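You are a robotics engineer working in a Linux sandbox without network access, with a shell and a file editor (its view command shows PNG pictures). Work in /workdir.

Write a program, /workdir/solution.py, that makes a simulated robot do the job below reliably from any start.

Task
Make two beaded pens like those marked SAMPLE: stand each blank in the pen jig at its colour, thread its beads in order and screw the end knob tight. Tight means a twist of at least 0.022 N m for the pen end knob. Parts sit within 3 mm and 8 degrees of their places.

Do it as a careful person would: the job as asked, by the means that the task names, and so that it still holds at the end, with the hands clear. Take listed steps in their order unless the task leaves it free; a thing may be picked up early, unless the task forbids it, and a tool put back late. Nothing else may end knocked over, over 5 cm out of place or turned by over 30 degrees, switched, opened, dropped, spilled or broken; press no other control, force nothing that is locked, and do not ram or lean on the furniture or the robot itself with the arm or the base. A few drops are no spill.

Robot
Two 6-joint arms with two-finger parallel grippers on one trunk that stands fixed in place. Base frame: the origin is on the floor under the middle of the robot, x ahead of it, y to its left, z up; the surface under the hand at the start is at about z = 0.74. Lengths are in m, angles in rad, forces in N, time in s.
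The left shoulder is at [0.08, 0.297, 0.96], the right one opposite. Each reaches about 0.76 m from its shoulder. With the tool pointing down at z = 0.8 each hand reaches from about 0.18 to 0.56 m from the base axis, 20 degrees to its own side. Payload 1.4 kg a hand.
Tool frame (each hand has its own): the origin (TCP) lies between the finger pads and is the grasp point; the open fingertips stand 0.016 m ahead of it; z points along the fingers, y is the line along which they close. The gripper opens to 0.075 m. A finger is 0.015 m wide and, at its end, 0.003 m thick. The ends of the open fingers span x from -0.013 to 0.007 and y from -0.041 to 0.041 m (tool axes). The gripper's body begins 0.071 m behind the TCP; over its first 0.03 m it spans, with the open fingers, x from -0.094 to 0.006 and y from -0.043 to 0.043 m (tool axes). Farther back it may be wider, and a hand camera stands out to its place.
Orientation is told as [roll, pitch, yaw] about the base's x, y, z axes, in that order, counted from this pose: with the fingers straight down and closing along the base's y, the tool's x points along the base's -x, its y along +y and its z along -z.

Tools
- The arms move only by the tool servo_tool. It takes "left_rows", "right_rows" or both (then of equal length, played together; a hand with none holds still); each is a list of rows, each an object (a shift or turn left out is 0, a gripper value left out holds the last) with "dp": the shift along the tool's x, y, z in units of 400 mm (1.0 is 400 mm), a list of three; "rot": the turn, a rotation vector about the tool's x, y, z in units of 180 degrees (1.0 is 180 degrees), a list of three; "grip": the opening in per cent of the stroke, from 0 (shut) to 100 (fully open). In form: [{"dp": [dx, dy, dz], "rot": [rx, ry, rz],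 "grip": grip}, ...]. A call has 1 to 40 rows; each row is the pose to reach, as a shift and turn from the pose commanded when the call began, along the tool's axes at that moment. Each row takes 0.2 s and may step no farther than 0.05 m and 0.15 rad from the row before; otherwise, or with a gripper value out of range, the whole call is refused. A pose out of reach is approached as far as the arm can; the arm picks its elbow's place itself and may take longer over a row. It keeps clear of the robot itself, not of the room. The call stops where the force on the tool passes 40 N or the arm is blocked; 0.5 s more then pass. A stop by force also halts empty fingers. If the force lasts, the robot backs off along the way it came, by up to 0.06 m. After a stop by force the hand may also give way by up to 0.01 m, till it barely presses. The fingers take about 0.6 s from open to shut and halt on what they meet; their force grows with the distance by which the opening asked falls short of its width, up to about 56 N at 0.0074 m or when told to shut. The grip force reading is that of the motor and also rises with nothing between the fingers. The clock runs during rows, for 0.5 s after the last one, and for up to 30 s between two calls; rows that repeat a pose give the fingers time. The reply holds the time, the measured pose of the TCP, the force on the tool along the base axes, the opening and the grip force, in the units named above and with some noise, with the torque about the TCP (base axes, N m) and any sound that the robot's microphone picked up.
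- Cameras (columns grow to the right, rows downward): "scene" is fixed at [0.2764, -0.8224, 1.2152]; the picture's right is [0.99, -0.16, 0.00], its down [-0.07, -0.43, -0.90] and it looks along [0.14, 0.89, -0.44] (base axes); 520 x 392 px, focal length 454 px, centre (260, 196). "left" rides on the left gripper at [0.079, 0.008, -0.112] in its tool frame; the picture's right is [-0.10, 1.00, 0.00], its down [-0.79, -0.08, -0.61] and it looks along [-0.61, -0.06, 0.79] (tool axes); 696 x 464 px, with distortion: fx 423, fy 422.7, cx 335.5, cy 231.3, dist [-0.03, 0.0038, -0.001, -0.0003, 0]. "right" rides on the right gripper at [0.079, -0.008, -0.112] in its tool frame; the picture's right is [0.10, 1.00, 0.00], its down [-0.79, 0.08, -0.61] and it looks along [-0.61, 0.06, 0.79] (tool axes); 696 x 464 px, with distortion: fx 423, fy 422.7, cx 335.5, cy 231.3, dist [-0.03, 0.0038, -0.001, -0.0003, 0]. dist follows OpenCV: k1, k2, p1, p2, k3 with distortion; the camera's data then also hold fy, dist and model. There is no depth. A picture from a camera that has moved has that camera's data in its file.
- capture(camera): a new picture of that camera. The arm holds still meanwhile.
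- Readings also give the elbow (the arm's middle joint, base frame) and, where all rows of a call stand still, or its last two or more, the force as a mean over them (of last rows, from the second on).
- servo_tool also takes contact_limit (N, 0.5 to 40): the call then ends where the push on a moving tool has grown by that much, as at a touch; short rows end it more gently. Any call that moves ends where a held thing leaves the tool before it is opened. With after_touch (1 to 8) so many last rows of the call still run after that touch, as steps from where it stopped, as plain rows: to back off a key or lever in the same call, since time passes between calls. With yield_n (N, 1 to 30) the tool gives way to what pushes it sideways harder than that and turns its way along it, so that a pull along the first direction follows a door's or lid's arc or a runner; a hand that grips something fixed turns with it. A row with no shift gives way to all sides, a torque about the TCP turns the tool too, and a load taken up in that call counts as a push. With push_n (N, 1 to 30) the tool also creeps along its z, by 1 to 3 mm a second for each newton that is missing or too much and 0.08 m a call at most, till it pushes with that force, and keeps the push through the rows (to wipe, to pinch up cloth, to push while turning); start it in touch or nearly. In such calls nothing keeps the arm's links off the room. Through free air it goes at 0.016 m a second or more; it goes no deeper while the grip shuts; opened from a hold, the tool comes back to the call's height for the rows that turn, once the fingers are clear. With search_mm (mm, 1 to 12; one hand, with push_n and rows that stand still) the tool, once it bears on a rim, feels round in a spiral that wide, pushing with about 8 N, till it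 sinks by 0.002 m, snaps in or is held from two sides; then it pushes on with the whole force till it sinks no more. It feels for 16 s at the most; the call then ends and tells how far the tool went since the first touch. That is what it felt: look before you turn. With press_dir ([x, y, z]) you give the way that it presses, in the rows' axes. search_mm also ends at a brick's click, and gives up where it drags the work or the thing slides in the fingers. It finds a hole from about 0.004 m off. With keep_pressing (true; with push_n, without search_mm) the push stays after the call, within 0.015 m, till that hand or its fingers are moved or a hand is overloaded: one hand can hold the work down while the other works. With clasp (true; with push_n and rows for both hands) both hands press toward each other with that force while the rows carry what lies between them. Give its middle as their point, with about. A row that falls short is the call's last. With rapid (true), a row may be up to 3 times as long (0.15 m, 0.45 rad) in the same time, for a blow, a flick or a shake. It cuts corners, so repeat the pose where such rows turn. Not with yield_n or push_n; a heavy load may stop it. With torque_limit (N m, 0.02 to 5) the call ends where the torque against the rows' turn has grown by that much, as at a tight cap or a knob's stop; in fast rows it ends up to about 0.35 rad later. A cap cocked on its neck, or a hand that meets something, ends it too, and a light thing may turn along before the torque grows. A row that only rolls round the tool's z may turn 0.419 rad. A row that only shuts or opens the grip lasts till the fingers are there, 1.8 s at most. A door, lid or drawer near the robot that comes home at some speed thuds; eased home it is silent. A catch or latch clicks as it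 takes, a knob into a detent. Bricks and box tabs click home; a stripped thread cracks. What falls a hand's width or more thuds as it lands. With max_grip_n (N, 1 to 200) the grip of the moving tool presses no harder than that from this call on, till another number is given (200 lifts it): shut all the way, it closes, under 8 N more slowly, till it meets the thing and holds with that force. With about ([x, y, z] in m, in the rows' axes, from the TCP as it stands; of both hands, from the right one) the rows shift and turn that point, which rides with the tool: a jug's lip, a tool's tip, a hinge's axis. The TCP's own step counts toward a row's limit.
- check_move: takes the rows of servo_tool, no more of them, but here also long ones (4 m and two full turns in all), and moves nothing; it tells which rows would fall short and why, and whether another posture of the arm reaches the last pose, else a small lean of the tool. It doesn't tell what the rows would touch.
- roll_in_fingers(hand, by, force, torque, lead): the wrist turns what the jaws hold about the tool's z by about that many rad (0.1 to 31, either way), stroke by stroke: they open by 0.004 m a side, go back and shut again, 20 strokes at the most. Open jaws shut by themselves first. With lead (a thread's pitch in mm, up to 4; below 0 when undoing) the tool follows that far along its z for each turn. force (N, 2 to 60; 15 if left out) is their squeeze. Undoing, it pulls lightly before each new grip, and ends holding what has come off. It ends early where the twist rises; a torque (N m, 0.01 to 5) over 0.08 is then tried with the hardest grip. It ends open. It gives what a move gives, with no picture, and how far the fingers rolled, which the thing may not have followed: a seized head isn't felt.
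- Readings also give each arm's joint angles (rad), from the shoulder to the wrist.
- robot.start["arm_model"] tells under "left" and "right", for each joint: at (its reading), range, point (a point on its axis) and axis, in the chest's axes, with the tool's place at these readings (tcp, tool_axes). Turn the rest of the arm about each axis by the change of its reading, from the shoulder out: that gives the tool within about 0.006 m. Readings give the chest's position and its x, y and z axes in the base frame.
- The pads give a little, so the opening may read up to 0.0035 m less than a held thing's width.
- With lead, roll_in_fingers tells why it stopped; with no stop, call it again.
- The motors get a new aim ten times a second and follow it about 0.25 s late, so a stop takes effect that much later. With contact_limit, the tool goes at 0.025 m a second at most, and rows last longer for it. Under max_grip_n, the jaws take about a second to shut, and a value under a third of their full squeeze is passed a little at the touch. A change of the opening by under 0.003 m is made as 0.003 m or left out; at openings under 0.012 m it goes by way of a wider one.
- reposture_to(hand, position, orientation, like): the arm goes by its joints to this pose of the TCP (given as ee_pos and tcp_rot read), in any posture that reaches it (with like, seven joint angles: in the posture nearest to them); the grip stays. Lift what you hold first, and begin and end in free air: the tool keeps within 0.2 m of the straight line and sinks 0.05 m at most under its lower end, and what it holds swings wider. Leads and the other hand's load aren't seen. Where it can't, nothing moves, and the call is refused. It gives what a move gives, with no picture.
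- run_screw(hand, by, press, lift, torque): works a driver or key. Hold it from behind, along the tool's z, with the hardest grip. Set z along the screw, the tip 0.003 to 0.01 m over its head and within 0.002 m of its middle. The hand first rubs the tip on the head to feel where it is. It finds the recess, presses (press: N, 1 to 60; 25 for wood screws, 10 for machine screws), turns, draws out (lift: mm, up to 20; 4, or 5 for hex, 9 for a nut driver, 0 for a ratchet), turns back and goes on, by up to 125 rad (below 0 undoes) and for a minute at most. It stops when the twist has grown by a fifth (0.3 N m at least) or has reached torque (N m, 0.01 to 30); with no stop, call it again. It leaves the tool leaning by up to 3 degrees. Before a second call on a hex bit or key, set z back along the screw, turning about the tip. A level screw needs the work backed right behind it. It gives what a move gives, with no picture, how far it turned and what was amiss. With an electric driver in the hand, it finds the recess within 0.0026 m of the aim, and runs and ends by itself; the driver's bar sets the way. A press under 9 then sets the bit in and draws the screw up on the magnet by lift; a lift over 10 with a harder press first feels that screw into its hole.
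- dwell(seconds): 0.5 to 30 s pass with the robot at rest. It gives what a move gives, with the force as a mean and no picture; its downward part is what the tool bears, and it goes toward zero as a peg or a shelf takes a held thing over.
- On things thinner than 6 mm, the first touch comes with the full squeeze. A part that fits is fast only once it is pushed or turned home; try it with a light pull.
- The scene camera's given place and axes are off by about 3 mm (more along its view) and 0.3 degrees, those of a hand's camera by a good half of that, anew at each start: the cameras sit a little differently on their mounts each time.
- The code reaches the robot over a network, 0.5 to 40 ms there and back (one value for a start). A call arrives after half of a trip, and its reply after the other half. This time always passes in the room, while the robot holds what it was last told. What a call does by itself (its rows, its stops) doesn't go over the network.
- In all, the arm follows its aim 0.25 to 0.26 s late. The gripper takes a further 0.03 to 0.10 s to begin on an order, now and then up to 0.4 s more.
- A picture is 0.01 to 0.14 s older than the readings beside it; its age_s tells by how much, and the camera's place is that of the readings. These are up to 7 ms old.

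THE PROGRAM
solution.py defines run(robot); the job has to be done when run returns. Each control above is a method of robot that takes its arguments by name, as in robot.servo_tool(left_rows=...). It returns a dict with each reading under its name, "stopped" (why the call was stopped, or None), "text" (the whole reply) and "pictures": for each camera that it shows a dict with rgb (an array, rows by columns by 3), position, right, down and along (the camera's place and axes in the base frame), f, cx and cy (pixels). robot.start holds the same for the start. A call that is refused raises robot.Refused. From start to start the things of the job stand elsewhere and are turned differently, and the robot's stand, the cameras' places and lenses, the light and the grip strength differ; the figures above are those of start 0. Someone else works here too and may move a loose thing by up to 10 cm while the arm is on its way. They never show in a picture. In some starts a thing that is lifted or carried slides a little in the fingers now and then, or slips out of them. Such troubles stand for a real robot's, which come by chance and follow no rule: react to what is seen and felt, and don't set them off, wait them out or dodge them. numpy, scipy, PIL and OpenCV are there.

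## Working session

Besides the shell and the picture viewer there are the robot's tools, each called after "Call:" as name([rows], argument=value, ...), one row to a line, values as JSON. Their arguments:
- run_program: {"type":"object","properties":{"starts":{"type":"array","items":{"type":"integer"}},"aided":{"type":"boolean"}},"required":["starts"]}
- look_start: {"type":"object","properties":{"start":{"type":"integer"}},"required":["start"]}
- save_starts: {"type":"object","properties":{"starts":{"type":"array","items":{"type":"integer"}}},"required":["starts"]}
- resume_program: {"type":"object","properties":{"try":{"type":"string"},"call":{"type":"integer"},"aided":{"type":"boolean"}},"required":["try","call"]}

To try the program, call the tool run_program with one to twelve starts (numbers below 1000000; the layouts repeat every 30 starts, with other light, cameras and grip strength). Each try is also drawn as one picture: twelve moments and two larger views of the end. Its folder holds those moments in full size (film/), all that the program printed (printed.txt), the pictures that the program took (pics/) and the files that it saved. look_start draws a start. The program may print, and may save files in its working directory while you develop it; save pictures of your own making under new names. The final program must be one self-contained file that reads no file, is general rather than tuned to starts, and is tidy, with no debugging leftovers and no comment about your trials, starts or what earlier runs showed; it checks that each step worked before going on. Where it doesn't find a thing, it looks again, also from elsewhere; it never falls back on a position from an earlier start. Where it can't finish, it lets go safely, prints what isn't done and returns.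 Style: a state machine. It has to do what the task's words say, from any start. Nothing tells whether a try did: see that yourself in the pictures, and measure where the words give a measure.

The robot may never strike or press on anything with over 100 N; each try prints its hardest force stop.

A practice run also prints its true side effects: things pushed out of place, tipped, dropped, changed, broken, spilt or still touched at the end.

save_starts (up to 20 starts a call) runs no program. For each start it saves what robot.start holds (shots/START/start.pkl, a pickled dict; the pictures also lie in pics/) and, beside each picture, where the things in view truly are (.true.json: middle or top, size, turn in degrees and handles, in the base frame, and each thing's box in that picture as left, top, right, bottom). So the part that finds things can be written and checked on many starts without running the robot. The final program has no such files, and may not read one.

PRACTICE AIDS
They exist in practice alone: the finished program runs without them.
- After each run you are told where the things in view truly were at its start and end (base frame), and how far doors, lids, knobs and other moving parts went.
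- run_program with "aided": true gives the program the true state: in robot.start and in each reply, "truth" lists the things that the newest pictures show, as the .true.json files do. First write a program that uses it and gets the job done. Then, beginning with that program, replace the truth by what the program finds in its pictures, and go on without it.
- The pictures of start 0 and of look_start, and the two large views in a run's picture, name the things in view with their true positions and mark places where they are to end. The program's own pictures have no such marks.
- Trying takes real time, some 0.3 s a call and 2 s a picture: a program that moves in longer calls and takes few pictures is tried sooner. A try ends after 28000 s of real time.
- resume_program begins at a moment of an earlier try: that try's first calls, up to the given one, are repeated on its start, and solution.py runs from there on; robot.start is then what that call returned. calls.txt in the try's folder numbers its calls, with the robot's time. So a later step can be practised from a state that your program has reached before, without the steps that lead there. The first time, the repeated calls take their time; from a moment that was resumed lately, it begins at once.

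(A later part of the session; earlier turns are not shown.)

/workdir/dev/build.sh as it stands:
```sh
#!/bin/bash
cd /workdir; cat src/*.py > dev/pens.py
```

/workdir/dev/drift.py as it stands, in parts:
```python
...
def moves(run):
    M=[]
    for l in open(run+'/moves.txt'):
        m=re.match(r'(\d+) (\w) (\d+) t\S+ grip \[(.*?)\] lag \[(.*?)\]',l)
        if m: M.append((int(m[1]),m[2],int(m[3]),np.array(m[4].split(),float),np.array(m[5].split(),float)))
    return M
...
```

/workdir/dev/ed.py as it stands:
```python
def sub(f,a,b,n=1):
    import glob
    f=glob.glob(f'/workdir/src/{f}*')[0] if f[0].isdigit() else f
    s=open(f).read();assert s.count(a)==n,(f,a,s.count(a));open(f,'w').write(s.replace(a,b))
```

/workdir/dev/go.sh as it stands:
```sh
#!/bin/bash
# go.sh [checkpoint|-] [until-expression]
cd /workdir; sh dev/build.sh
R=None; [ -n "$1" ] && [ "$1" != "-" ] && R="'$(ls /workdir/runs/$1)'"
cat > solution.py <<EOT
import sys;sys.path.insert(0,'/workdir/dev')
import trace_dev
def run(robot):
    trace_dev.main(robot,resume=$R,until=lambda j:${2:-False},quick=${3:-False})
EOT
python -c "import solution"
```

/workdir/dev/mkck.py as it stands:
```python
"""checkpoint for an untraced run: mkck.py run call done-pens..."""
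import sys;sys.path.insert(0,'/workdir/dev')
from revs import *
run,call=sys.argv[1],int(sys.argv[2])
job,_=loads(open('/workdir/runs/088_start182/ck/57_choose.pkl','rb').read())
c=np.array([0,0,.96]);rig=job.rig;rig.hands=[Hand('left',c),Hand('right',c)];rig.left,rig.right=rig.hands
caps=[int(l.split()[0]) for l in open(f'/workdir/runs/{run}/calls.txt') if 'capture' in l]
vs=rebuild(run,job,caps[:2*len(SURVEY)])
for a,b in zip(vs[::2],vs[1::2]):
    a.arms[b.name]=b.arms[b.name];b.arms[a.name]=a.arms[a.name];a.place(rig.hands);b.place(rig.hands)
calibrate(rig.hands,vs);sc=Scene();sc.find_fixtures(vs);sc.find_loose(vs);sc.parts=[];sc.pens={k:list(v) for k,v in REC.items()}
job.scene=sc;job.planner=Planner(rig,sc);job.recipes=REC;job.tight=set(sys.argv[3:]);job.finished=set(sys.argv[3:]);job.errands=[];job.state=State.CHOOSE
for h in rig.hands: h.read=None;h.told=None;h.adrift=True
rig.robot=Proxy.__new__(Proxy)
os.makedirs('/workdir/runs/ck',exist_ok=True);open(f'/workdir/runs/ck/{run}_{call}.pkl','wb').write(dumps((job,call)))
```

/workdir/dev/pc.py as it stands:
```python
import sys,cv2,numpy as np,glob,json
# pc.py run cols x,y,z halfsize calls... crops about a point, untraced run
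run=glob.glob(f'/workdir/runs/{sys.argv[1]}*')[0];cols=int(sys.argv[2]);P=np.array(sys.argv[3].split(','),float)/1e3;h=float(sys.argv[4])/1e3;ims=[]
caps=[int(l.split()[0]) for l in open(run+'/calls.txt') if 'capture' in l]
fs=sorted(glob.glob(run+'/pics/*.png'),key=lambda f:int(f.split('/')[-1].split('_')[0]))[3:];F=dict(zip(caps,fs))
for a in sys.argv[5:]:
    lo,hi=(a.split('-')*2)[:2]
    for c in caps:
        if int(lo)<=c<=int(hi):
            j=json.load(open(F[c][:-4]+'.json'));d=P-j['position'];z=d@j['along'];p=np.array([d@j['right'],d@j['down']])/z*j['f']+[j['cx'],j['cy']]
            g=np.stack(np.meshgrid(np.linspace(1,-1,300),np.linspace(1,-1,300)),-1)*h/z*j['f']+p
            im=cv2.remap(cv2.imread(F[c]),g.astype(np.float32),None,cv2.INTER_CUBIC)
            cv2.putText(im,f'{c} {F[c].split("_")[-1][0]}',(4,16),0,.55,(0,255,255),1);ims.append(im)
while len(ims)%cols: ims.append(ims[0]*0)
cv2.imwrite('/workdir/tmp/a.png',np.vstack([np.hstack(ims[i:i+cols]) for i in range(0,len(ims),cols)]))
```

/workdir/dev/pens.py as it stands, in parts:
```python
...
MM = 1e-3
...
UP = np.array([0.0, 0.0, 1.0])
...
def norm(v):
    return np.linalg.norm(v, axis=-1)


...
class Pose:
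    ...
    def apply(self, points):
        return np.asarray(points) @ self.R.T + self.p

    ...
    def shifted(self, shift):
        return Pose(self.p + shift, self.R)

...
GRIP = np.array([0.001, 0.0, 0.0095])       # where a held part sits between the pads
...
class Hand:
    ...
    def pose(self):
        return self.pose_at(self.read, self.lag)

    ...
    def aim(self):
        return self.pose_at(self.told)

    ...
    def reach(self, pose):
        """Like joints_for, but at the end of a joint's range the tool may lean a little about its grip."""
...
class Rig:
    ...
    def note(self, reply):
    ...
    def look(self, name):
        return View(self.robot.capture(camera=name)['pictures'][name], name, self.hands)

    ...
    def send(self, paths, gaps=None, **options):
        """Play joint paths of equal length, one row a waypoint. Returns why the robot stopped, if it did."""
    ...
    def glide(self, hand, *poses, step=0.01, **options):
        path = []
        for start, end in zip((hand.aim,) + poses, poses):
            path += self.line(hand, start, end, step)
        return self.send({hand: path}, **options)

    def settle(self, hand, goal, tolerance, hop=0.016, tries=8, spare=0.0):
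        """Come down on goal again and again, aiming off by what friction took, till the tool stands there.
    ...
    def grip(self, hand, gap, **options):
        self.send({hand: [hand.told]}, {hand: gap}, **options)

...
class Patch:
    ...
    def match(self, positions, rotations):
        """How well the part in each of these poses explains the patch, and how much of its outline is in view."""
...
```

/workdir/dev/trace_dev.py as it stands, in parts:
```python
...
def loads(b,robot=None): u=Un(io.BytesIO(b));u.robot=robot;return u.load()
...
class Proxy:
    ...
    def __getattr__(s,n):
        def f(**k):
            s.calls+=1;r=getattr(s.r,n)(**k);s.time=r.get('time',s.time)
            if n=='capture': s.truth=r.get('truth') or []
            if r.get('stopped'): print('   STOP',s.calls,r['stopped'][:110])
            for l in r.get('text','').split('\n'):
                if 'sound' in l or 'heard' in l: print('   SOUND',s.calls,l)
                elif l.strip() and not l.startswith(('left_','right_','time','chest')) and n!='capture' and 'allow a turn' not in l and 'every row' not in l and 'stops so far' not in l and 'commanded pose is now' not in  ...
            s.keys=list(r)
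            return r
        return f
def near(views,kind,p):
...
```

Call:
resume_program(try="089_start212", call=1016, aided=true)

```text
start 212: the program ran to its end; ended at 1540 s after 100 calls; force stops 0; side effects: none; picture: runs/093_start212/film.png
truly, at the start (base frame, m): pink pen blank middle [0.625, 0.035, 0.827], turned -98.0 degrees; cream ball bead middle [0.554, -0.321, 0.748], turned 37.0 degrees; gold spacer bead middle [0.435, -0.388, 0.752], turned 98.0 degrees; red book bead middle [0.491, 0.168, 0.759], turned -96.0 degrees; gold spacer bead middle [0.539, -0.193, 0.744], turned -177.0 degrees; pink ball bead middle [0.415, -0.002, 0.748], turned -96.0 degrees; teal pen blank middle [0.633, 0.094, 0.827], turned -98.0 degrees; purple cube bead middle [0.515, 0.106, 0.752], turned 38.0 degrees; yellow daisy bead middle [0.495, -0.497, 0.745], turned 49.0 degrees; white barrel bead middle [0.365, -0.292, 0.758], turned 70.0 degrees; gold spacer bead middle [0.368, -0.339, 0.752], turned -131.0 degrees; green ball bead middle [0.48, 0.076, 0.756], turned -96.0 degrees; pen end knob middle [0.496, 0.213, 0.756], turned -96.0 degrees; pen end knob middle [0.438, 0.127, 0.756], turned -96.0 degrees; blue ball bead middle [0.448, 0.219, 0.756], turned -96.0 degrees; bead board middle [0.464, 0.147, 0.746], turned -96.0 degrees
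truly, at the end (base frame, m): pink pen blank middle [0.497, -0.056, 0.828], turned -114.0 degrees; cream ball bead middle [0.497, -0.056, 0.842], turned 54.0 degrees; gold spacer bead middle [0.496, -0.057, 0.854], turned 125.0 degrees; red book bead middle [0.496, -0.057, 0.869], turned -141.0 degrees; gold spacer bead middle [0.496, -0.057, 0.884], turned -173.0 degrees; pink ball bead middle [0.496, -0.057, 0.896], turned -139.0 degrees; teal pen blank middle [0.499, -0.125, 0.828], turned -101.0 degrees; purple cube bead middle [0.5, -0.125, 0.841], turned 22.0 degrees; yellow daisy bead middle [0.5, -0.124, 0.854], turned 90.0 degrees; white barrel bead middle [0.504, -0.121, 0.87], turned 95.0 degrees; gold spacer bead middle [0.501, -0.125, 0.884], turned -115.0 degrees; green ball bead middle [0.501, -0.125, 0.896], turned 153.0 degrees; pen end knob middle [0.502, -0.125, 0.916], turned -116.0 degrees; pen end knob middle [0.496, -0.057, 0.913], turned -71.0 degrees; bead board middle [0.404, -0.328, 0.746], turned -52.0 degrees; orange cube bead middle [0.399, -0.361, 0.755], turned -52.0 degrees

SUM calls 1116 t 1540 real 547 pens {'pink': 6, 'teal': 6} tight {'pink'} setbacks []
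```

```bash
cd /workdir; cp dev/sol_089.py solution.py; grep -v -E "find_loose|TEXT|==" runs/093_start212/log.txt | cut -c1-170 | head -40; grep max_grip runs/093_start212/moves.txt | cut -c1-200
```

```text
   1032 find_skews n4 1:0.4 2:3.7 3:0.6 4:0.0 worst [2.5 2.8] true 2:[3.  2.5]
The white barrel of the teal pen stands 3.7 mm off the rod.
   1041 settle n3 miss[-0.6 -0.7  1.1]
   1043 grip 17.9 F36.1 z865.2
   1060 find_skews n4 1:0.0 2:4.5 3:0.6 4:0.6 worst [2.8 3.5] true 2:[2.6 3.6]
The white barrel of the teal pen stands 4.5 mm off the rod.
   1069 settle n3 miss[-0.6  0.1  0.1]
   1071 grip 18.2 F35.0 z865.2
   1088 find_skews n4 1:0.2 2:4.5 3:0.2 4:0.5 worst [2.8 3.5] true 2:[2.6 3.6]
The white barrel of the teal pen stands 4.5 mm off the rod.
   1097 settle n3 miss[-1.  -0.  -1.6]
   1099 grip 17.4 F34.1 z862.4
   1116 find_skews n4 1:0.8 2:4.8 3:0.4 4:0.4 worst [3.  3.8] true 2:[3.6 4. ]
The pink pen is done.
Not done: the teal pen is not screwed tight.
1043 l 1 t1413.5 grip [ 506.7 -122.1  865.2] lag [ 0.6  2.9 -0.6] dq [-0.06, -0.02, 0.18, -0.14, 0.31, -2.71] gap17.9 F [1.5, -1.2, -0.3] {'max_grip_n': 40}
1071 l 1 t1462.9 grip [ 508.8 -119.8  865.2] lag [ 0.3 -0.9  0.5] dq [0.1, 0.03, -0.4, 0.4, -0.4, -2.74] gap18.2 F [0.3, -0.8, -0.3] {'max_grip_n': 40}
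1099 l 1 t1512.2 grip [ 506.7 -117.7  862.4] lag [-1.4  1.5 -0.2] dq [0.46, -0.04, 0.32, -0.38, 0.82, -1.8] gap17.4 F [-3.5, 0.1, 1.1] {'max_grip_n': 40}
```

```bash
cd /workdir && sed -n 930,1004p runs/089_start212/calls.txt | awk '{printf "%s", ($4=="capture"?"C"$1" ":($4=="servo_tool"?"S":"k"))}'; python dev/pc.py 089_start212 6 497,-126,912 20 950-1010; cat dev/koff.py | head -50; cat dev/k8.sh
```

```text
SC931 SSSC935 kSkSkSC942 C943 SSSSSC949 C950 SSSSSSSSSSC961 C962 SSSSSSSC970 C971 SSSSSSSSSSSC983 C984 SSSSSSSSC993 C994 SSSSSSSSSkimport sys,glob;sys.path.insert(0,'/workdir/dev')
from zig import *
def true_offset(truth,y):
    pen=[t for t in truth if 'pen blank' in t['name'] and 'holder' not in t['name'] and abs(t['centre'][1]-y)<.02 and t['centre'][0]<.56]
    if not pen: return None
    c=np.array(pen[0]['centre']);near=[t for t in truth if norm(np.array(t['centre'])[:2]-c[:2])<.014]
    kn=[t for t in near if 'knob' in t['name']];bs=[t for t in near if 'bead' in t['name']]
    if not kn or len(bs)<4: return None
    P=np.array([c,c,c]+[t['centre'] for t in bs]);A=np.c_[np.ones(len(P)),P[:,2]-.91]
    tip=np.linalg.lstsq(A,P[:,:2],rcond=None)[0][0]
    return np.array(kn[0]['centre'])-np.r_[tip,.91+.00775],kn[0]['tilt'],pen[0]['tilt']
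rows=[]
for run in sorted(sum([glob.glob(f'/workdir/runs/{a}*') for a in sys.argv[1:]],[])):
    if not os.path.exists(run+'/events.pkl'): continue
    est={int(m[1]):np.array(m[2].split(),float) for m in (re.match(r'\s+(\d+) find_tip .* foot\[(.*?)\]',l) for l in open(run+'/log.txt')) if m}
    for call,state,name,b,r in events(run):
        if state=='start_knob' and name=='find_tip' and est[call][2]<8:
            a,k=U2(io.BytesIO(b)).load();vs=a[2];T={(t['name'],tuple(t['centre'])):t for v in vs for t in v.truth}
            o=true_offset(list(T.values()),a[1][1])
            if o is None: continue
            e=o[0]*1e3-est[call];d=[unit(level(a[1]-v.camera.p)) for v in vs];s=[np.cross(x,UP) for x in d]
            rows.append((*e,e@s[0],e@d[0],e@s[1],angle_between(*d)/DEG,o[1],o[2]))
            if norm(e[:2])>1.7: print(os.path.basename(run),call,'err',e,'est',est[call],'own side %.1f ahead %.1f watcher side %.1f angle %.0f'%rows[-1][3:7])
R=np.array(rows);np.set_printoptions(precision=2);print(len(R),'mean',R.mean(0),'\nsd',R.std(0),np.percentile(norm(R[:,:2]),[50,75,90,97]))
cd /workdir; cat > solution.py <<EOT
import sys;sys.path.insert(0,'/workdir/dev')
import trace_dev
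def st(j): j.state=trace_dev.State.REVIEW
def run(robot):
    trace_dev.main(robot,resume='/workdir/runs/$1',start=st,until=lambda j:j.state.value in('tighten','choose'))
    print(*[l.strip()[:95] for l in open('log.txt') if 'find_skew' in l or ' grip ' in l],sep='\n')
    print(*[l.strip()[:70] for l in open('moves.txt') if 'max_grip' in l],sep='\n')
EOT
python -c "import solution"
```

View /workdir/tmp/a.png

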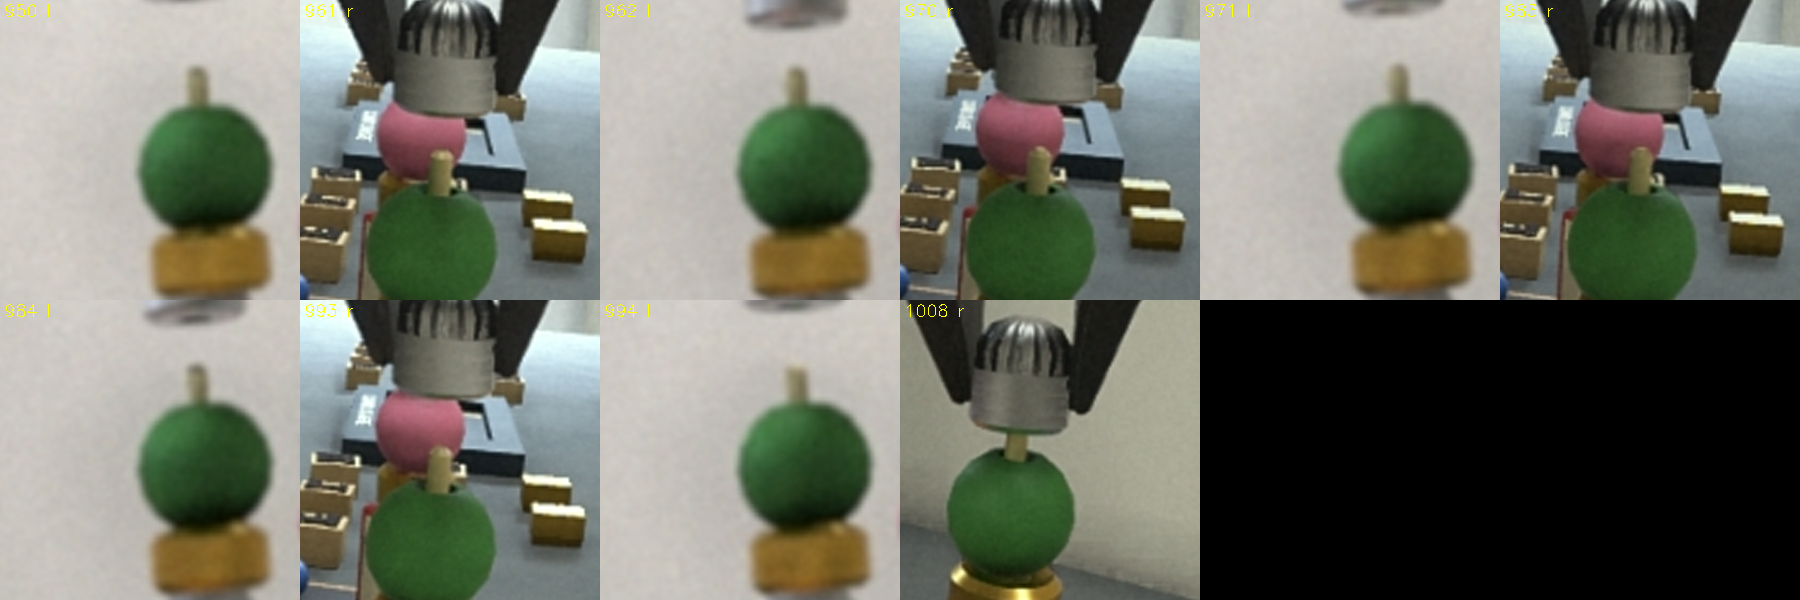

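```bash
cd /workdir && sed -n 1,92p src/75_look.py
```

```text
# ---------------------------------------------------------------- close looks

def across(view, point):
    """The two directions in which a picture shows a point move, as columns."""
    return swing(UP, point - view.camera.p) @ SIDEWAYS


def far_finger(view, tool):
    return 1 if tool.local(view.camera.p)[1] < 0 else -1


def register(view, hand, outline):
    """Shift a watching camera till the model of a hand's fingertips covers them. False if they do not show."""
    tool, gap = view.tools[hand.name]
    hidden = view.cover(2, but=[(hand.name, -1), (hand.name, 1)])
    patches = [Patch(view, tool, Kind('fingertip', BLACK, finger_corners(gap, sign, 0, 2), bores=(), cut=(-1,)),
                     hidden | view.mask([outline] * (sign == far_finger(view, tool)), 4), 0.014) for sign in (-1, 1)]
    fit = track(patches, tool, 0.01, trust=0.06, free=across(view, tool.p))
    view.shift(tool.p - fit.pose.p)
    return fit.score > 0.25


def near_cover(book, eye):
    """The cover of a book that is turned to an eye; the pale pages beside it may not show."""
    return dataclasses.replace(book, points=book.points[book.points[:, 1] * eye[1] > 0], bores=())


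def follow_held(part, hand, views, threaded):
    """Fit a part that a hand holds; its pose is given, and corrected, in the tool's axes.

    The hand's own picture comes first and fixes the line on which the part lies. A watching camera tells
    its place on that line, and is shifted by what is left over, so that it measures from the part itself."""
    tool, own = hand.pose, views[0]
    kind = dataclasses.replace(part.kind, bores=()) if threaded else part.kind
    pose = tool @ part.pose
    front = dataclasses.replace(kind, colour=ANY_COLOUR) if part.kind in PALE else kind
    side = dataclasses.replace(kind, colour=Contrast, ribbed=False) if kind.colour is WHITE else kind

    def refit(patches, pose, reach, trust, stretch=np.eye(3)):
        """Fit what one picture shows: a shift across its sight line and, of a blank, the lean about that line."""
        axes = patches[0].frame.R
        spin = heading(axes[:, 2] @ pose.R) * kind.blank
        return track(patches, Pose(pose.p, pose.R @ rot_z(spin)), reach, (0.05 * kind.blank, 0, 0), trust, stretch @ axes @ SIDEWAYS)

    patches = [Patch(own, pose, front, own.cover(1), 0.011)]
    fit = refit(patches, pose, 0.005, 0.15)
    pose = fit.pose
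    for view in views[1:]:
        hidden = view.cover(1, but=[(hand.name, far_finger(view, tool))])
        flat, ray = across(view, pose.p), unit(pose.p - own.camera.p)
        slant = flat @ flat.T @ ray
        stretch = np.eye(3) + (0.4 + 1.6 * kind.blank) * np.outer(slant, slant)
        shapes = [side] + [near_cover(side, pose.local(view.camera.p))] * (part.kind is BOOK)
        seen = refit([Patch(view, pose, shape, hidden, 0.013 + 0.01 * kind.blank) for shape in shapes], pose, 0.006, 0.08, stretch).pose
        pose = pose.turned(swing(pose.R[:, 2], seen.R[:, 2]), tool.apply(GRIP))
        offset = flat @ flat.T @ (seen.p - pose.p)
        slide = offset @ slant / (slant @ slant + 0.1)
        slide *= (0.6 + 0.4 * (abs(slide) > 0.004)) * (norm(offset - slide * slant) < 0.0012 + 0.4 * kind.blank * norm(offset))
        pose = pose.shifted(slide * ray)
        view.shift(slide * slant - offset)
        patches += [Patch(view, pose, shape, hidden, 0.011) for shape in shapes]
        pose = track(patches, pose, 0.001, trust=0.5).pose
    part.pose = tool.inverse() @ pose
    return fit


def squared_up(kind, pose):
    """A part's pose in tool axes once the pads have shut on it and turned it flat against them."""
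    if kind.points is BALL:
        return pose.shifted([0, -pose.p[1], 0])
    closing = pose.R[1]
    kept = np.eye(3)[abs(closing).argmax()] if kind.square or abs(closing[2]) > 0.7 else np.array([1, 1, 0])
    grip = pose.local(GRIP)[2] * UP * kind.blank
    pose = pose.turned(swing(pose.R @ (closing * kept), [0, 1, 0]), pose.apply(grip))
    return pose.shifted([0, -pose.apply(grip)[1], 0])


def share_in_view(outline, finger, sight):
    """How much of a held part shows beside the finger in front of it, seen along a sight line."""
    part, cover = (cv2.convexHull(np.float32(points @ swing(UP, sight)[:, :2] / MM)) for points in (outline, finger))
    return 1 - cv2.intersectConvexConvex(part, cover)[0] / cv2.contourArea(part)


def follow_loose(part, views, solids, height):
    """Fit a resting part again from the pictures of the hand that comes for it, if they show it.

    The nearest has the last word; along its sight line, the height at which the part should rest counts for half."""
    standing = part.kind.blank and part.upright
    kind = stub(part.kind) if standing else part.kind
    if kind is KNOB:        # it mirrors the dark fingers
        kind = dataclasses.replace(kind, colour=ANY_COLOUR)
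```

```bash
cd /workdir && python dev/koff.py 083 | tail -8; cat > tmp/r5.py <<'E'
import sys,glob;sys.path.insert(0,'/workdir/dev')
from trace_dev import *
for run in sorted(glob.glob('/workdir/runs/083*')):
    L=open(run+'/log.txt').read().split('\n');M={}
    for l in open(run+'/moves.txt'):
        m=re.match(r'(\d+) (\w) (\d+) \S+ grip \[(.*?)\]',l);M[int(m[1])]=(m[2],int(m[3]),np.array(m[4].split(),float))
    st=None;g=''
    for l in L:
        if 'grasp' in l: g=l.split('>')[-1]
        if l.startswith('=='):
            if st=='start_knob' and 'test_knob' in l:
                c0=max(k for k in M if k<=last[0]);c=last[0]+1;o=[]
                while c in M and M[c][0]==M[c0][0]: o.append(M[c][2]-M[c0][2]+last[1]);c+=1
                print(run[-3:],l.split()[3][2:-2],M[c0][0],g,'n',n,' '.join(f'{norm(d[:2]):.1f}@{d[2]:.1f}' for d in [last[1]]+o))
            st=l.split()[2];n=0
        m=re.match(r'\s+(\d+) find_tip .* foot\[(.*?)\]',l)
        if m: last=int(m[1]),np.array(m[2].split(),float);n+=1
E
python tmp/r5.py; grep -n "def facing" -A32 src/70_plan.py; cat dev/knob7.py | head -40
```

```text
083_start155 752 err [-0.6  6.5 -1.7] est [-0.1 -6.5  3.9] own side -0.8 ahead 6.5 watcher side -4.9 angle 124
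083_start155 975 err [-0.5 -1.8 -0.6] est [-0.6  0.8  3.8] own side -0.2 ahead -1.9 watcher side 1.3 angle 141
083_start156 981 err [-0.  -2.  -0.1] est [-1.1  2.1  4.3] own side 0.2 ahead -2.0 watcher side 1.0 angle 143
083_start156 988 err [-0.3 -2.  -1. ] est [ 0.2 -0.9  5.2] own side -0.1 ahead -2.0 watcher side 1.3 angle 144
083_start156 993 err [-0.4 -2.  -1.1] est [ 0.3 -0.9  5.3] own side -0.2 ahead -2.0 watcher side 1.3 angle 144
083_start177 1020 err [-1.5 -1.  -1. ] est [ 0.  -0.   4.2] own side -1.2 ahead -1.3 watcher side 1.8 angle 135
61 mean [  0.14   0.8   -0.73   0.04   0.71  -0.71 122.74   1.18   0.69] 
sd [ 2.72  2.68  0.54  1.93  3.32  3.43 20.71  0.61  0.84] [1.09 2.02 7.46 9.63]
150 pink r 90/40 n 3 0.0@4.5 0.0@3.8 1.4@0.7 0.2@-1.8
150 teal r 83/50 n 3 0.2@4.8 0.1@3.1 0.1@3.2 0.2@3.1 0.6@-0.1 1.1@-2.3
151 pink r 85/40 n 4 0.4@5.0 0.2@4.3 0.3@3.4 0.1@2.1 0.3@2.2 0.4@0.9 0.9@-1.7
151 teal r 78/40 n 4 0.5@5.4 0.4@4.0 0.6@3.1 0.4@1.6 0.5@1.2 0.4@-0.4 2.4@-1.0
152 pink l 17/50 n 5 5.3@5.7 5.4@5.1 5.5@4.1 5.1@3.4 5.4@3.4 5.3@2.9 5.3@1.3 5.2@0.7 6.0@-1.5
152 teal r 78/30 n 2 0.2@5.5 0.4@5.4 0.4@5.5 0.5@4.9 0.3@2.7 0.0@1.9 0.4@0.8 1.2@-1.9
153 pink r 80/35 n 4 0.6@2.2 1.6@-0.3 0.4@-0.9
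153 teal r 79/35 n 3 0.4@4.8 0.6@3.9 0.5@4.1 0.6@2.7 0.3@1.7 0.5@1.7 0.4@0.7 0.9@-1.9
154 pink r 90/40 n 6 0.6@6.1 0.6@5.9 0.5@4.6 0.4@3.3 0.6@3.3 0.7@1.7 0.7@0.6 1.0@-0.6
155 pink r 85/35 n 13 6.5@3.9 6.5@3.5 6.5@2.1 6.5@0.2 5.2@-1.2
155 teal r 78/30 n 7 0.4@4.6 0.3@3.9 0.3@3.4 0.4@2.0 0.4@1.0 0.2@-1.5
156 pink r 80/30 n 7 0.7@5.6 0.6@3.6 0.5@3.7 0.7@2.8 0.7@1.3 1.1@0.7 0.7@-1.7
156 teal r 79/40 n 5 0.2@5.0 0.9@2.2 0.8@1.7 0.5@1.4 0.4@0.4 0.5@-1.8
177 pink r 80/30 n 6 0.1@3.6 0.1@3.5 0.3@2.1 0.6@1.7 0.4@0.4 0.1@-2.1
177 teal r 72/25 n 4 0.0@4.2 0.2@3.6 0.1@3.7 0.5@1.7 0.2@1.5 0.7@1.5 0.5@-0.2 0.8@-1.7
95:    def facing(self, hand, held, name):
96-        """The tool's axes for bringing a part, as it is held, to its pen; None if it has to be grasped anew."""
97-        x, y, z = held.axis
98-        pitch = math.atan2(-x, -z)
99-        if abs(y) > 0.25 or not PITCHES[0] - 0.1 < pitch < PITCHES[-1] + 0.1:
100-            return None
101-        best = self.delivery(hand, pitch, name, held.kind, held.pose.local(GRIP)[2])
102-        return best and best[1]
103-
104-    @staticmethod
105-    def closing_axes(part):
106-        """The directions across the bore along which the fingers can close on a part."""
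107-        if part.kind.square:
108-            axes = [sign * part.pose.R[:, i] for i in (0, 1) for sign in (-1, 1)]
109-        else:
110-            flat = unit(np.cross(part.axis, UP + [1e-3, 0, 0]))
111-            axes = [rot_exp(turn * part.axis) @ flat for turn in np.arange(0, 360, 10) * DEG]
112-        return [axis for axis in axes if abs(axis[2]) < 0.45]
113-
114-    def direct_options(self, part, name):
115-        """Grasps with which the part can go straight to its pen, each with its merit."""
116-        deliveries = {}
117-        for y, end, pitch in itertools.product(self.closing_axes(part), part.kind.bores or (-1,), PITCHES):
118-            up = -end * part.axis
119-            R = np.array([np.cross(y, up), y, up]).T @ attitude(0, pitch)
120-            for hand, hold in itertools.product(self.rig.hands, BLANK_HOLDS if part.kind.blank else (0,)):
121-                option = self.option(hand, part, R, hold, end)
122-                if option:
123-                    key = hand, pitch, name, part.kind, hold
124-                    if key not in deliveries:
125-                        deliveries[key] = self.delivery(*key)
126-                    if deliveries[key]:
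127-                        yield option[0] + deliveries[key][0], dataclasses.replace(option[1], delivery=deliveries[key][1])
import sys;sys.path.insert(0,'/workdir/dev')
import exp_knob
from exp_knob import *
def trial(self,tip,height,gain,tol):
    rig,hand=self.rig,self.hand;c=rig.robot.calls
    rig.settle(hand,self.hover(tip,height),tol,spare=.003)
    m0=self.foot-tip;aim=hand.aim;log=[m0]
    for _ in range(25):
        miss=self.foot-tip
        if miss[2]<.001: break
        aim=aim.shifted(-gain*level(miss)-MM*UP);rig.send({hand:[hand.reach(aim)]});log.append(self.foot-tip)
    last=[m for m in log if m[2]>.0022];last=last[-1] if last else log[0]
    return np.array([norm(m0[:2]),norm(last[:2]),norm(log[-1][:2]),(rig.robot.calls-c)*MM])*1e3
def make(ck,variants,n=6):
  def f(self):
    rig,hand=self.rig,self.hand
    tip=self.scene.on_axis(self.name,TIP);self.park(rig.other(hand));self.go(hand,self.hover(tip,.028));R={v:[] for v in variants};rnd=np.random.default_rng(0)
    for k in range(n):
        t=tip+.012*UP+np.r_[rnd.normal(size=2)*.0015,0]
        for v in variants: R[v].append(trial(self,t,*v))
    for v in variants: A=np.array(R[v]);say(hand.name,v,'start/last/end/calls',np.round(A.mean(0),2).tolist(),'end',np.sort(A[:,2]))
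  return lambda robot: exp_knob.main(robot,'/workdir/runs/'+ck,f)
```

```bash
cd /workdir && python dev/mkck.py 089_start212 994 pink; cat > dev/knob8.py <<'E'
import sys;sys.path.insert(0,'/workdir/dev')
from trace_dev import *
def state(rb,rig,tag):
    T={}
    for n in('right','left'):
        v=rig.look(n);cv2.imwrite(f'{tag}_{n}.png',v.rgb[...,::-1])
        for t in rb.truth:
            c=np.array(t['centre'])
            if norm(c[:2]-[.497,-.126])<.016 and c[2]>.82: T[t['name']]=(c,t['tilt'])
    print(tag,rig.right.pose.apply(GRIP)*1e3,' '.join(f"{n.split()[-2][:2]}{(c[0]-.497)*1e3:.0f},{(c[1]+.126)*1e3:.0f}T{t}"+(f'z{c[2]*1e3:.0f}' if 'knob' in n else '') for n,(c,t) in sorted(T.items(),key=lambda k:k[1][0][2])))
def make(steps=9,size=.001,shift=(0,0,0)):
  def run(robot):
    rb=Proxy(robot);job,_=loads(open('/workdir/runs/ck/089_start212_994.pkl','rb').read(),rb);rig=job.rig;rig.note(robot.start)
    for h in rig.hands: h.told=h.read.copy()
    h=rig.right;state(rb,rig,0)
    for k in range(steps):
        rig.send({h:[h.reach(h.aim.shifted(-size*UP+np.array(shift)*(k==0)))]})
        if k>=3: state(rb,rig,k+1)
    rig.glide(h,h.aim.shifted(-.005*UP),step=.002);state(rb,rig,'s')
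  return run
E
cat > solution.py <<'E'
import sys;sys.path.insert(0,'/workdir/dev')
import knob8
run=knob8.make(8)
E
python -c "import solution"
```

```text
(no output)
```

Call:
resume_program(try="089_start212", call=994, aided=true)

```text
start 212: the program ran to its end; ended at 1357 s after 23 calls; force stops 0; side effects: pen end0 is still touched; picture: runs/094_start212/film.png
truly, at the start (base frame, m): pink pen blank middle [0.625, 0.035, 0.827], turned -98.0 degrees; cream ball bead middle [0.554, -0.321, 0.748], turned 37.0 degrees; gold spacer bead middle [0.435, -0.388, 0.752], turned 98.0 degrees; red book bead middle [0.491, 0.168, 0.759], turned -96.0 degrees; gold spacer bead middle [0.539, -0.193, 0.744], turned -177.0 degrees; pink ball bead middle [0.415, -0.002, 0.748], turned -96.0 degrees; teal pen blank middle [0.633, 0.094, 0.827], turned -98.0 degrees; purple cube bead middle [0.515, 0.106, 0.752], turned 38.0 degrees; yellow daisy bead middle [0.495, -0.497, 0.745], turned 49.0 degrees; white barrel bead middle [0.365, -0.292, 0.758], turned 70.0 degrees; gold spacer bead middle [0.368, -0.339, 0.752], turned -131.0 degrees; green ball bead middle [0.48, 0.076, 0.756], turned -96.0 degrees; pen end knob middle [0.496, 0.213, 0.756], turned -96.0 degrees; pen end knob middle [0.438, 0.127, 0.756], turned -96.0 degrees; blue ball bead middle [0.448, 0.219, 0.756], turned -96.0 degrees; bead board middle [0.464, 0.147, 0.746], turned -96.0 degrees
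truly, at the end (base frame, m): pink pen blank middle [0.497, -0.056, 0.828], turned -114.0 degrees; cream ball bead middle [0.497, -0.056, 0.842], turned 54.0 degrees; gold spacer bead middle [0.496, -0.057, 0.854], turned 125.0 degrees; red book bead middle [0.496, -0.057, 0.869], turned -141.0 degrees; gold spacer bead middle [0.496, -0.057, 0.884], turned -173.0 degrees; pink ball bead middle [0.496, -0.057, 0.896], turned -139.0 degrees; teal pen blank middle [0.497, -0.125, 0.828], turned -103.0 degrees; purple cube bead middle [0.497, -0.125, 0.841], turned 16.0 degrees; yellow daisy bead middle [0.497, -0.125, 0.854], turned 78.0 degrees; white barrel bead middle [0.497, -0.125, 0.869], turned 62.0 degrees; gold spacer bead middle [0.497, -0.125, 0.884], turned -129.0 degrees; green ball bead middle [0.497, -0.125, 0.896], turned -104.0 degrees; pen end knob middle [0.497, -0.125, 0.916], turned -62.0 degrees; pen end knob middle [0.496, -0.057, 0.913], turned -71.0 degrees; bead board middle [0.404, -0.328, 0.746], turned -52.0 degrees; pen blank holder middle [0.626, 0.063, 0.76], turned -98.0 degrees
0 [ 498.8 -127.9  926.7] pe1,1T0 cu2,0T0 da1,0T0 ba1,1T0 sp0,1T0 ba0,1T0 en0,0T1z925
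4 [ 499.1 -127.6  923.8] pe1,1T0 cu2,0T0 da1,0T0 ba1,1T0 sp0,1T0 ba0,1T0 en0,0T1z922
5 [ 499.1 -127.6  923.8] pe1,1T0 cu2,0T0 da1,0T0 ba1,1T0 sp0,1T0 ba0,1T0 en0,0T1z922
6 [ 498.  -127.9  920.8] pe1,1T0 cu2,0T0 da1,0T0 ba1,1T0 sp0,1T0 ba0,1T0 en-1,0T1z919
7 [ 498.1 -127.9  919.5] pe1,1T0 cu2,0T0 da1,0T0 ba1,1T0 sp0,1T0 ba0,1T0 en-1,0T1z918
8 [ 497.4 -127.8  917.7] pe0,1T1 cu-1,1T1 da-1,1T1 ba-1,1T1 sp-1,1T1 ba-1,1T1 en-1,0T1z916
s [ 498.4 -126.9  916.9] pe0,1T1 cu0,1T1 da0,1T1 ba0,1T1 sp0,1T1 ba0,1T1 en0,1T1z916
```

```bash
cd /workdir && grep -l -i shoulder dev/knob*.py dev/exp_knob.py; cat >> dev/knob8.py <<'E'
def compare(ck='/workdir/runs/ck/089_start212_994.pkl',hand='right',n=6):
  def run(robot):
    rb=Proxy(robot);job,_=loads(open(ck,'rb').read(),rb);rig=job.rig;rig.note(robot.start)
    for h in rig.hands: h.told=h.read.copy()
    h=getattr(rig,hand);base=h.aim.shifted(.014*UP);rnd=np.random.default_rng(0)
    for k in range(n):
        goal=base.shifted(np.r_[rnd.normal(size=2)*.0015,0]);o=[]
        for mode in('line','shoulder'):
            rig.settle(h,goal,.0004,spare=.003);p0=h.pose.apply(GRIP);log=[]
            for _ in range(14):
                q=h.reach(h.aim.shifted(-MM*UP)) if mode=='line' else h.told+np.eye(6)[1]*.0024
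                rig.send({h:[q]});log.append((h.pose.apply(GRIP)-p0)*1e3)
                if log[-1][2]<-8: break
            o.append(f'{mode} n{len(log)} '+' '.join('%.1f,%.1f,%.1f'%tuple(d) for d in log[-5::2]))
        print(*o,sep=' | ')
  return run
E
cat > solution.py <<'E'
import sys;sys.path.insert(0,'/workdir/dev')
import knob8
run=knob8.compare()
E
python -c "import solution"
```

```text
(no output)
```

Call:
resume_program(try="089_start212", call=994, aided=true)

```text
start 212: the program ran to its end; ended at 1528 s after 181 calls; force stops 0; side effects: pen end0 is still touched; picture: runs/095_start212/film.png
truly, at the start (base frame, m): pink pen blank middle [0.625, 0.035, 0.827], turned -98.0 degrees; cream ball bead middle [0.554, -0.321, 0.748], turned 37.0 degrees; gold spacer bead middle [0.435, -0.388, 0.752], turned 98.0 degrees; red book bead middle [0.491, 0.168, 0.759], turned -96.0 degrees; gold spacer bead middle [0.539, -0.193, 0.744], turned -177.0 degrees; pink ball bead middle [0.415, -0.002, 0.748], turned -96.0 degrees; teal pen blank middle [0.633, 0.094, 0.827], turned -98.0 degrees; purple cube bead middle [0.515, 0.106, 0.752], turned 38.0 degrees; yellow daisy bead middle [0.495, -0.497, 0.745], turned 49.0 degrees; white barrel bead middle [0.365, -0.292, 0.758], turned 70.0 degrees; gold spacer bead middle [0.368, -0.339, 0.752], turned -131.0 degrees; green ball bead middle [0.48, 0.076, 0.756], turned -96.0 degrees; pen end knob middle [0.496, 0.213, 0.756], turned -96.0 degrees; pen end knob middle [0.438, 0.127, 0.756], turned -96.0 degrees; blue ball bead middle [0.448, 0.219, 0.756], turned -96.0 degrees; bead board middle [0.464, 0.147, 0.746], turned -96.0 degrees
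truly, at the end (base frame, m): pink pen blank middle [0.497, -0.056, 0.828], turned -114.0 degrees; cream ball bead middle [0.497, -0.056, 0.842], turned 54.0 degrees; gold spacer bead middle [0.496, -0.057, 0.854], turned 125.0 degrees; red book bead middle [0.496, -0.057, 0.869], turned -141.0 degrees; gold spacer bead middle [0.496, -0.057, 0.884], turned -173.0 degrees; pink ball bead middle [0.496, -0.057, 0.896], turned -139.0 degrees; teal pen blank middle [0.498, -0.125, 0.828], turned -101.0 degrees; purple cube bead middle [0.499, -0.126, 0.841], turned 21.0 degrees; yellow daisy bead middle [0.498, -0.126, 0.854], turned 90.0 degrees; white barrel bead middle [0.498, -0.125, 0.869], turned 92.0 degrees; gold spacer bead middle [0.497, -0.125, 0.884], turned -139.0 degrees; green ball bead middle [0.497, -0.125, 0.896], turned -115.0 degrees; pen end knob middle [0.495, -0.126, 0.928], turned -62.0 degrees; pen end knob middle [0.496, -0.057, 0.913], turned -71.0 degrees; bead board middle [0.404, -0.328, 0.746], turned -52.0 degrees; bead board middle [0.464, 0.146, 0.746], turned -97.0 degrees
line n8 -0.5,-0.1,-4.1 0.3,0.3,-5.2 -0.4,0.2,-9.3 | shoulder n10 -0.7,-0.8,-6.1 -1.5,-0.9,-7.6 -1.9,-0.8,-9.9
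line n10 0.3,-0.2,-5.3 0.4,-0.1,-6.9 0.5,-0.1,-9.4 | shoulder n10 0.3,0.7,-7.0 1.1,0.8,-7.6 1.1,0.9,-8.3
line n8 -0.3,-0.5,-3.8 0.0,-0.5,-5.4 -1.3,-0.6,-8.5 | shoulder n9 -0.5,0.3,-4.2 -0.0,0.2,-6.5 -0.2,0.4,-9.2
line n9 -1.0,-0.5,-6.3 -0.7,-0.4,-7.6 -0.5,-0.5,-8.0 | shoulder n7 -0.7,-0.1,-4.4 -1.3,-0.6,-6.4 -2.0,-0.2,-10.2
line n7 0.1,0.1,-4.0 0.8,0.1,-6.4 0.4,0.4,-9.8 | shoulder n10 -0.4,-0.1,-5.9 -0.5,-0.6,-6.2 -0.5,-0.5,-8.1
line n9 1.8,0.1,-3.4 0.1,-0.0,-7.6 -0.1,-0.1,-8.8 | shoulder n9 -0.9,-0.2,-5.7 -0.3,-0.1,-7.1 -1.0,-0.1,-10.4
```

```bash
cd /workdir && python - <<'E'
import sys;sys.path.insert(0,'/workdir/dev')
from ed import sub
sub('80','''        rig.grip(hand, 0, max_grip_n=40)
        rig.note(rig.robot.dwell(seconds=2))''','''        rig.grip(hand, 0, max_grip_n=40 if top else 200)
        for _ in range(6):
            rig.note(rig.robot.dwell(seconds=5))
            print('   dwell', hand.gap, rig.reply[hand.name + '_grip_force'])''')
E
sh dev/go.sh ck/089_start212_1016.pkl "j.state.value=='tighten' or j.state.value=='straighten' and j.squeezes['teal']==2"
```

```text
(no output)
```

Call:
resume_program(try="089_start212", call=1016, aided=true)

```text
start 212: the program ran to its end; ended at 1472 s after 49 calls; force stops 0; side effects: none; picture: runs/096_start212/film.png
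truly, at the start (base frame, m): pink pen blank middle [0.625, 0.035, 0.827], turned -98.0 degrees; cream ball bead middle [0.554, -0.321, 0.748], turned 37.0 degrees; gold spacer bead middle [0.435, -0.388, 0.752], turned 98.0 degrees; red book bead middle [0.491, 0.168, 0.759], turned -96.0 degrees; gold spacer bead middle [0.539, -0.193, 0.744], turned -177.0 degrees; pink ball bead middle [0.415, -0.002, 0.748], turned -96.0 degrees; teal pen blank middle [0.633, 0.094, 0.827], turned -98.0 degrees; purple cube bead middle [0.515, 0.106, 0.752], turned 38.0 degrees; yellow daisy bead middle [0.495, -0.497, 0.745], turned 49.0 degrees; white barrel bead middle [0.365, -0.292, 0.758], turned 70.0 degrees; gold spacer bead middle [0.368, -0.339, 0.752], turned -131.0 degrees; green ball bead middle [0.48, 0.076, 0.756], turned -96.0 degrees; pen end knob middle [0.496, 0.213, 0.756], turned -96.0 degrees; pen end knob middle [0.438, 0.127, 0.756], turned -96.0 degrees; blue ball bead middle [0.448, 0.219, 0.756], turned -96.0 degrees; bead board middle [0.464, 0.147, 0.746], turned -96.0 degrees
truly, at the end (base frame, m): pink pen blank middle [0.497, -0.056, 0.828], turned -114.0 degrees; cream ball bead middle [0.497, -0.056, 0.842], turned 54.0 degrees; gold spacer bead middle [0.496, -0.057, 0.854], turned 125.0 degrees; red book bead middle [0.496, -0.057, 0.869], turned -141.0 degrees; gold spacer bead middle [0.496, -0.057, 0.884], turned -173.0 degrees; pink ball bead middle [0.496, -0.057, 0.896], turned -139.0 degrees; teal pen blank middle [0.499, -0.124, 0.828], turned -101.0 degrees; purple cube bead middle [0.5, -0.124, 0.841], turned 25.0 degrees; yellow daisy bead middle [0.5, -0.123, 0.854], turned 93.0 degrees; white barrel bead middle [0.5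, -0.123, 0.869], turned 93.0 degrees; gold spacer bead middle [0.501, -0.122, 0.884], turned -35.0 degrees; green ball bead middle [0.501, -0.122, 0.896], turned -115.0 degrees; pen end knob middle [0.502, -0.121, 0.916], turned -116.0 degrees; pen end knob middle [0.496, -0.057, 0.913], turned -71.0 degrees; bead board middle [0.404, -0.328, 0.746], turned -52.0 degrees; orange cube bead middle [0.399, -0.361, 0.755], turned -52.0 degrees

SUM calls 1065 t 1472 real 220 pens {'pink': 6, 'teal': 6} tight {'pink'} setbacks []
```

```bash
cd /workdir; cp dev/sol_089.py solution.py; grep -v -E "find_loose|TEXT|==" runs/096_start212/log.txt | cut -c1-170 | head -40; grep max_grip runs/096_start212/moves.txt | cut -c1-200
```

```text
   1032 find_skews n4 1:0.6 2:3.6 3:0.5 4:0.2 worst [2.3 2.8] true 2:[3.  2.5]
The white barrel of the teal pen stands 3.6 mm off the rod.
   1041 settle n3 miss[-1.1 -0.2  1.1]
   1043 grip 17.4 F56.1 z864.9
   dwell 0.0171 56.0
   dwell 0.0168 56.3
   dwell 0.016 56.2
   dwell 0.014 56.2
   dwell 0.014 56.5
   dwell 0.014 56.6
   1065 find_skews n4 1:0.4 2:0.4 3:0.8 4:0.0 worst [0.2 0.8] true 0:[ 0.6 -0.4]
The pink pen is done.
Not done: the teal pen is not screwed tight.
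1043 l 1 t1413.4 grip [ 506.1 -120.9  864.9] lag [ 0.5  3.4 -0.9] dq [0.09, -0.01, 0.13, -0.02, 0.44, -3.58] gap17.4 F [0.4, -1.1, 0.8] {'max_grip_n': 200}
```

```bash
cd /workdir && python - <<'E'
import sys;sys.path.insert(0,'/workdir/dev')
from ed import sub
sub('80','''        rig.grip(hand, 0, max_grip_n=40 if top else 200)
        for _ in range(6):
            rig.note(rig.robot.dwell(seconds=5))
            print('   dwell', hand.gap, rig.reply[hand.name + '_grip_force'])''','''        rig.grip(hand, 0, max_grip_n=60)
        for _ in range(5):      # the bead gives way slowly
            gap = hand.gap
            rig.note(rig.robot.dwell(seconds=15))
            if hand.gap > gap - 0.15 * MM:
                break''')
sub('/workdir/dev/trace_dev.py',"            s.keys=list(r)\n","            s.keys=list(r)\n            if n=='dwell': print('   dwell',r['left_finger_gap'],r['right_finger_gap'])\n")
E
ls runs/083_start152/ck | grep review | sort -n | head -3; ls runs/086_start45/ck | sort -n | head -2; for r in 077 078 079 080 081 082; do echo $r $(ls runs/${r}_start45/ck | sort -n | head -3) $(head -1 runs/${r}_start45/calls.txt) $(wc -l < runs/${r}_start45/calls.txt); done; head -3 runs/086_start45/calls.txt; head -2 runs/086_start45/log.txt
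```

```text
786_review.pkl
908_review.pkl
930_review.pkl
730_review.pkl
742_straighten.pkl
077 jam.pkl 663_start_knob.pkl 1 1.6 s servo_tool 767
078 730_review.pkl 739_straighten.pkl 749_review.pkl 1 1.6 s servo_tool 1002
079 730_review.pkl 739_straighten.pkl 748_review.pkl 1 1.6 s servo_tool 777
080 663_start_knob.pkl 700_review.pkl 709_tighten.pkl 1 1.6 s servo_tool 709
081 663_start_knob.pkl 756_review.pkl 771_tighten.pkl 1 1.6 s servo_tool 771
082 730_review.pkl 739_straighten.pkl 747_review.pkl 1 1.6 s servo_tool 800
1 1.6 s servo_tool
2 4.3 s servo_tool
3 4.3 s capture
== 730 review ('pink', 6) t0 real0
   742 find_skews n4 0:0.3 1:0.8 3:0.6 4:5.0 worst [-0.9 -4.9] true 4:[-0.2 -5.8]
```

```bash
cd /workdir && sh dev/go.sh 083_start152/ck/908_review.pkl "j.state.value in('tighten','choose')"
```

```text
(no output)
```

Call:
resume_program(try="083_start152", call=908, aided=true)

```text
start 152: the program ran to its end; ended at 1341 s after 40 calls; force stops 0; side effects: none; picture: runs/097_start152/film.png
truly, at the start (base frame, m): pink pen blank middle [0.625, 0.035, 0.827], turned -98.0 degrees; cream ball bead middle [0.554, -0.321, 0.748], turned 37.0 degrees; gold spacer bead middle [0.435, -0.388, 0.752], turned 98.0 degrees; red book bead middle [0.491, 0.168, 0.759], turned -96.0 degrees; gold spacer bead middle [0.539, -0.193, 0.744], turned -177.0 degrees; pink ball bead middle [0.415, -0.002, 0.748], turned -96.0 degrees; teal pen blank middle [0.633, 0.094, 0.827], turned -98.0 degrees; purple cube bead middle [0.515, 0.106, 0.752], turned 38.0 degrees; yellow daisy bead middle [0.495, -0.497, 0.745], turned 49.0 degrees; white barrel bead middle [0.365, -0.292, 0.758], turned 70.0 degrees; gold spacer bead middle [0.368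, -0.339, 0.752], turned -131.0 degrees; green ball bead middle [0.48, 0.076, 0.756], turned -96.0 degrees; pen end knob middle [0.496, 0.213, 0.756], turned -96.0 degrees; pen end knob middle [0.438, 0.127, 0.756], turned -96.0 degrees; letter r block middle [0.453, 0.405, 0.752], turned -85.0 degrees; letter l block middle [0.453, 0.345, 0.752], turned -94.0 degrees
truly, at the end (base frame, m): pink pen blank middle [0.499, -0.056, 0.828], turned -169.0 degrees; cream ball bead middle [0.5, -0.056, 0.842], turned 42.0 degrees; gold spacer bead middle [0.501, -0.057, 0.884], turned 63.0 degrees; red book bead middle [0.5, -0.057, 0.869], turned -154.0 degrees; gold spacer bead middle [0.5, -0.057, 0.854], turned 168.0 degrees; pink ball bead middle [0.501, -0.059, 0.896], turned -176.0 degrees; teal pen blank middle [0.497, -0.124, 0.828], turned -101.0 degrees; purple cube bead middle [0.497, -0.124, 0.841], turned 11.0 degrees; yellow daisy bead middle [0.497, -0.124, 0.854], turned 90.0 degrees; white barrel bead middle [0.497, -0.124, 0.869], turned 90.0 degrees; gold spacer bead middle [0.496, -0.124, 0.884], turned -140.0 degrees; green ball bead middle [0.496, -0.124, 0.896], turned -121.0 degrees; pen end knob middle [0.501, -0.059, 0.913], turned -117.0 degrees; pen end knob middle [0.438, 0.127, 0.756], turned -96.0 degrees; bead board middle [0.464, 0.147, 0.746], turned -96.0 degrees; pen blank holder middle [0.626, 0.062, 0.76], turned -98.0 degrees

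SUM calls 948 t 1341 real 209 pens {'pink': 6, 'teal': 5} tight {'pink'} setbacks []
```

```bash
cd /workdir; cp dev/sol_089.py solution.py; grep -v -E "find_loose|TEXT|==" runs/097_start152/log.txt | cut -c1-170 | head -50; grep max_grip runs/097_start152/moves.txt | cut -c1-200; ls runs/077_start45/ck
```

```text
   923 find_skews n4 0:0.4 1:0.0 3:4.2 4:0.2 worst [ 3. -3.] true 3:[ 2.3 -4. ]
The gold spacer of the pink pen stands 4.2 mm off the rod.
   930 settle n3 miss[-0.8  0.6 -0.3]
   932 grip 16.7 F55.9 z877.1
   dwell 0.04 0.0157
   dwell 0.04 0.0158
   948 find_skews n4 0:0.5 1:0.0 3:0.0 4:0.2 worst [0.  0.5] true 3:[0.7 1. ]
The pink pen is done.
Not done: the teal pen lacks end knob.
932 r 1 t1290.3 grip [506.5 -55.7 877.1] lag [ 2.1 -1.9 -0.8] dq [0.06, 0.16, -0.26, 0.18, 0.05, -3.9] gap16.7 F [2.9, 1.1, -1.8] {'max_grip_n': 60}
663_start_knob.pkl
jam.pkl
```

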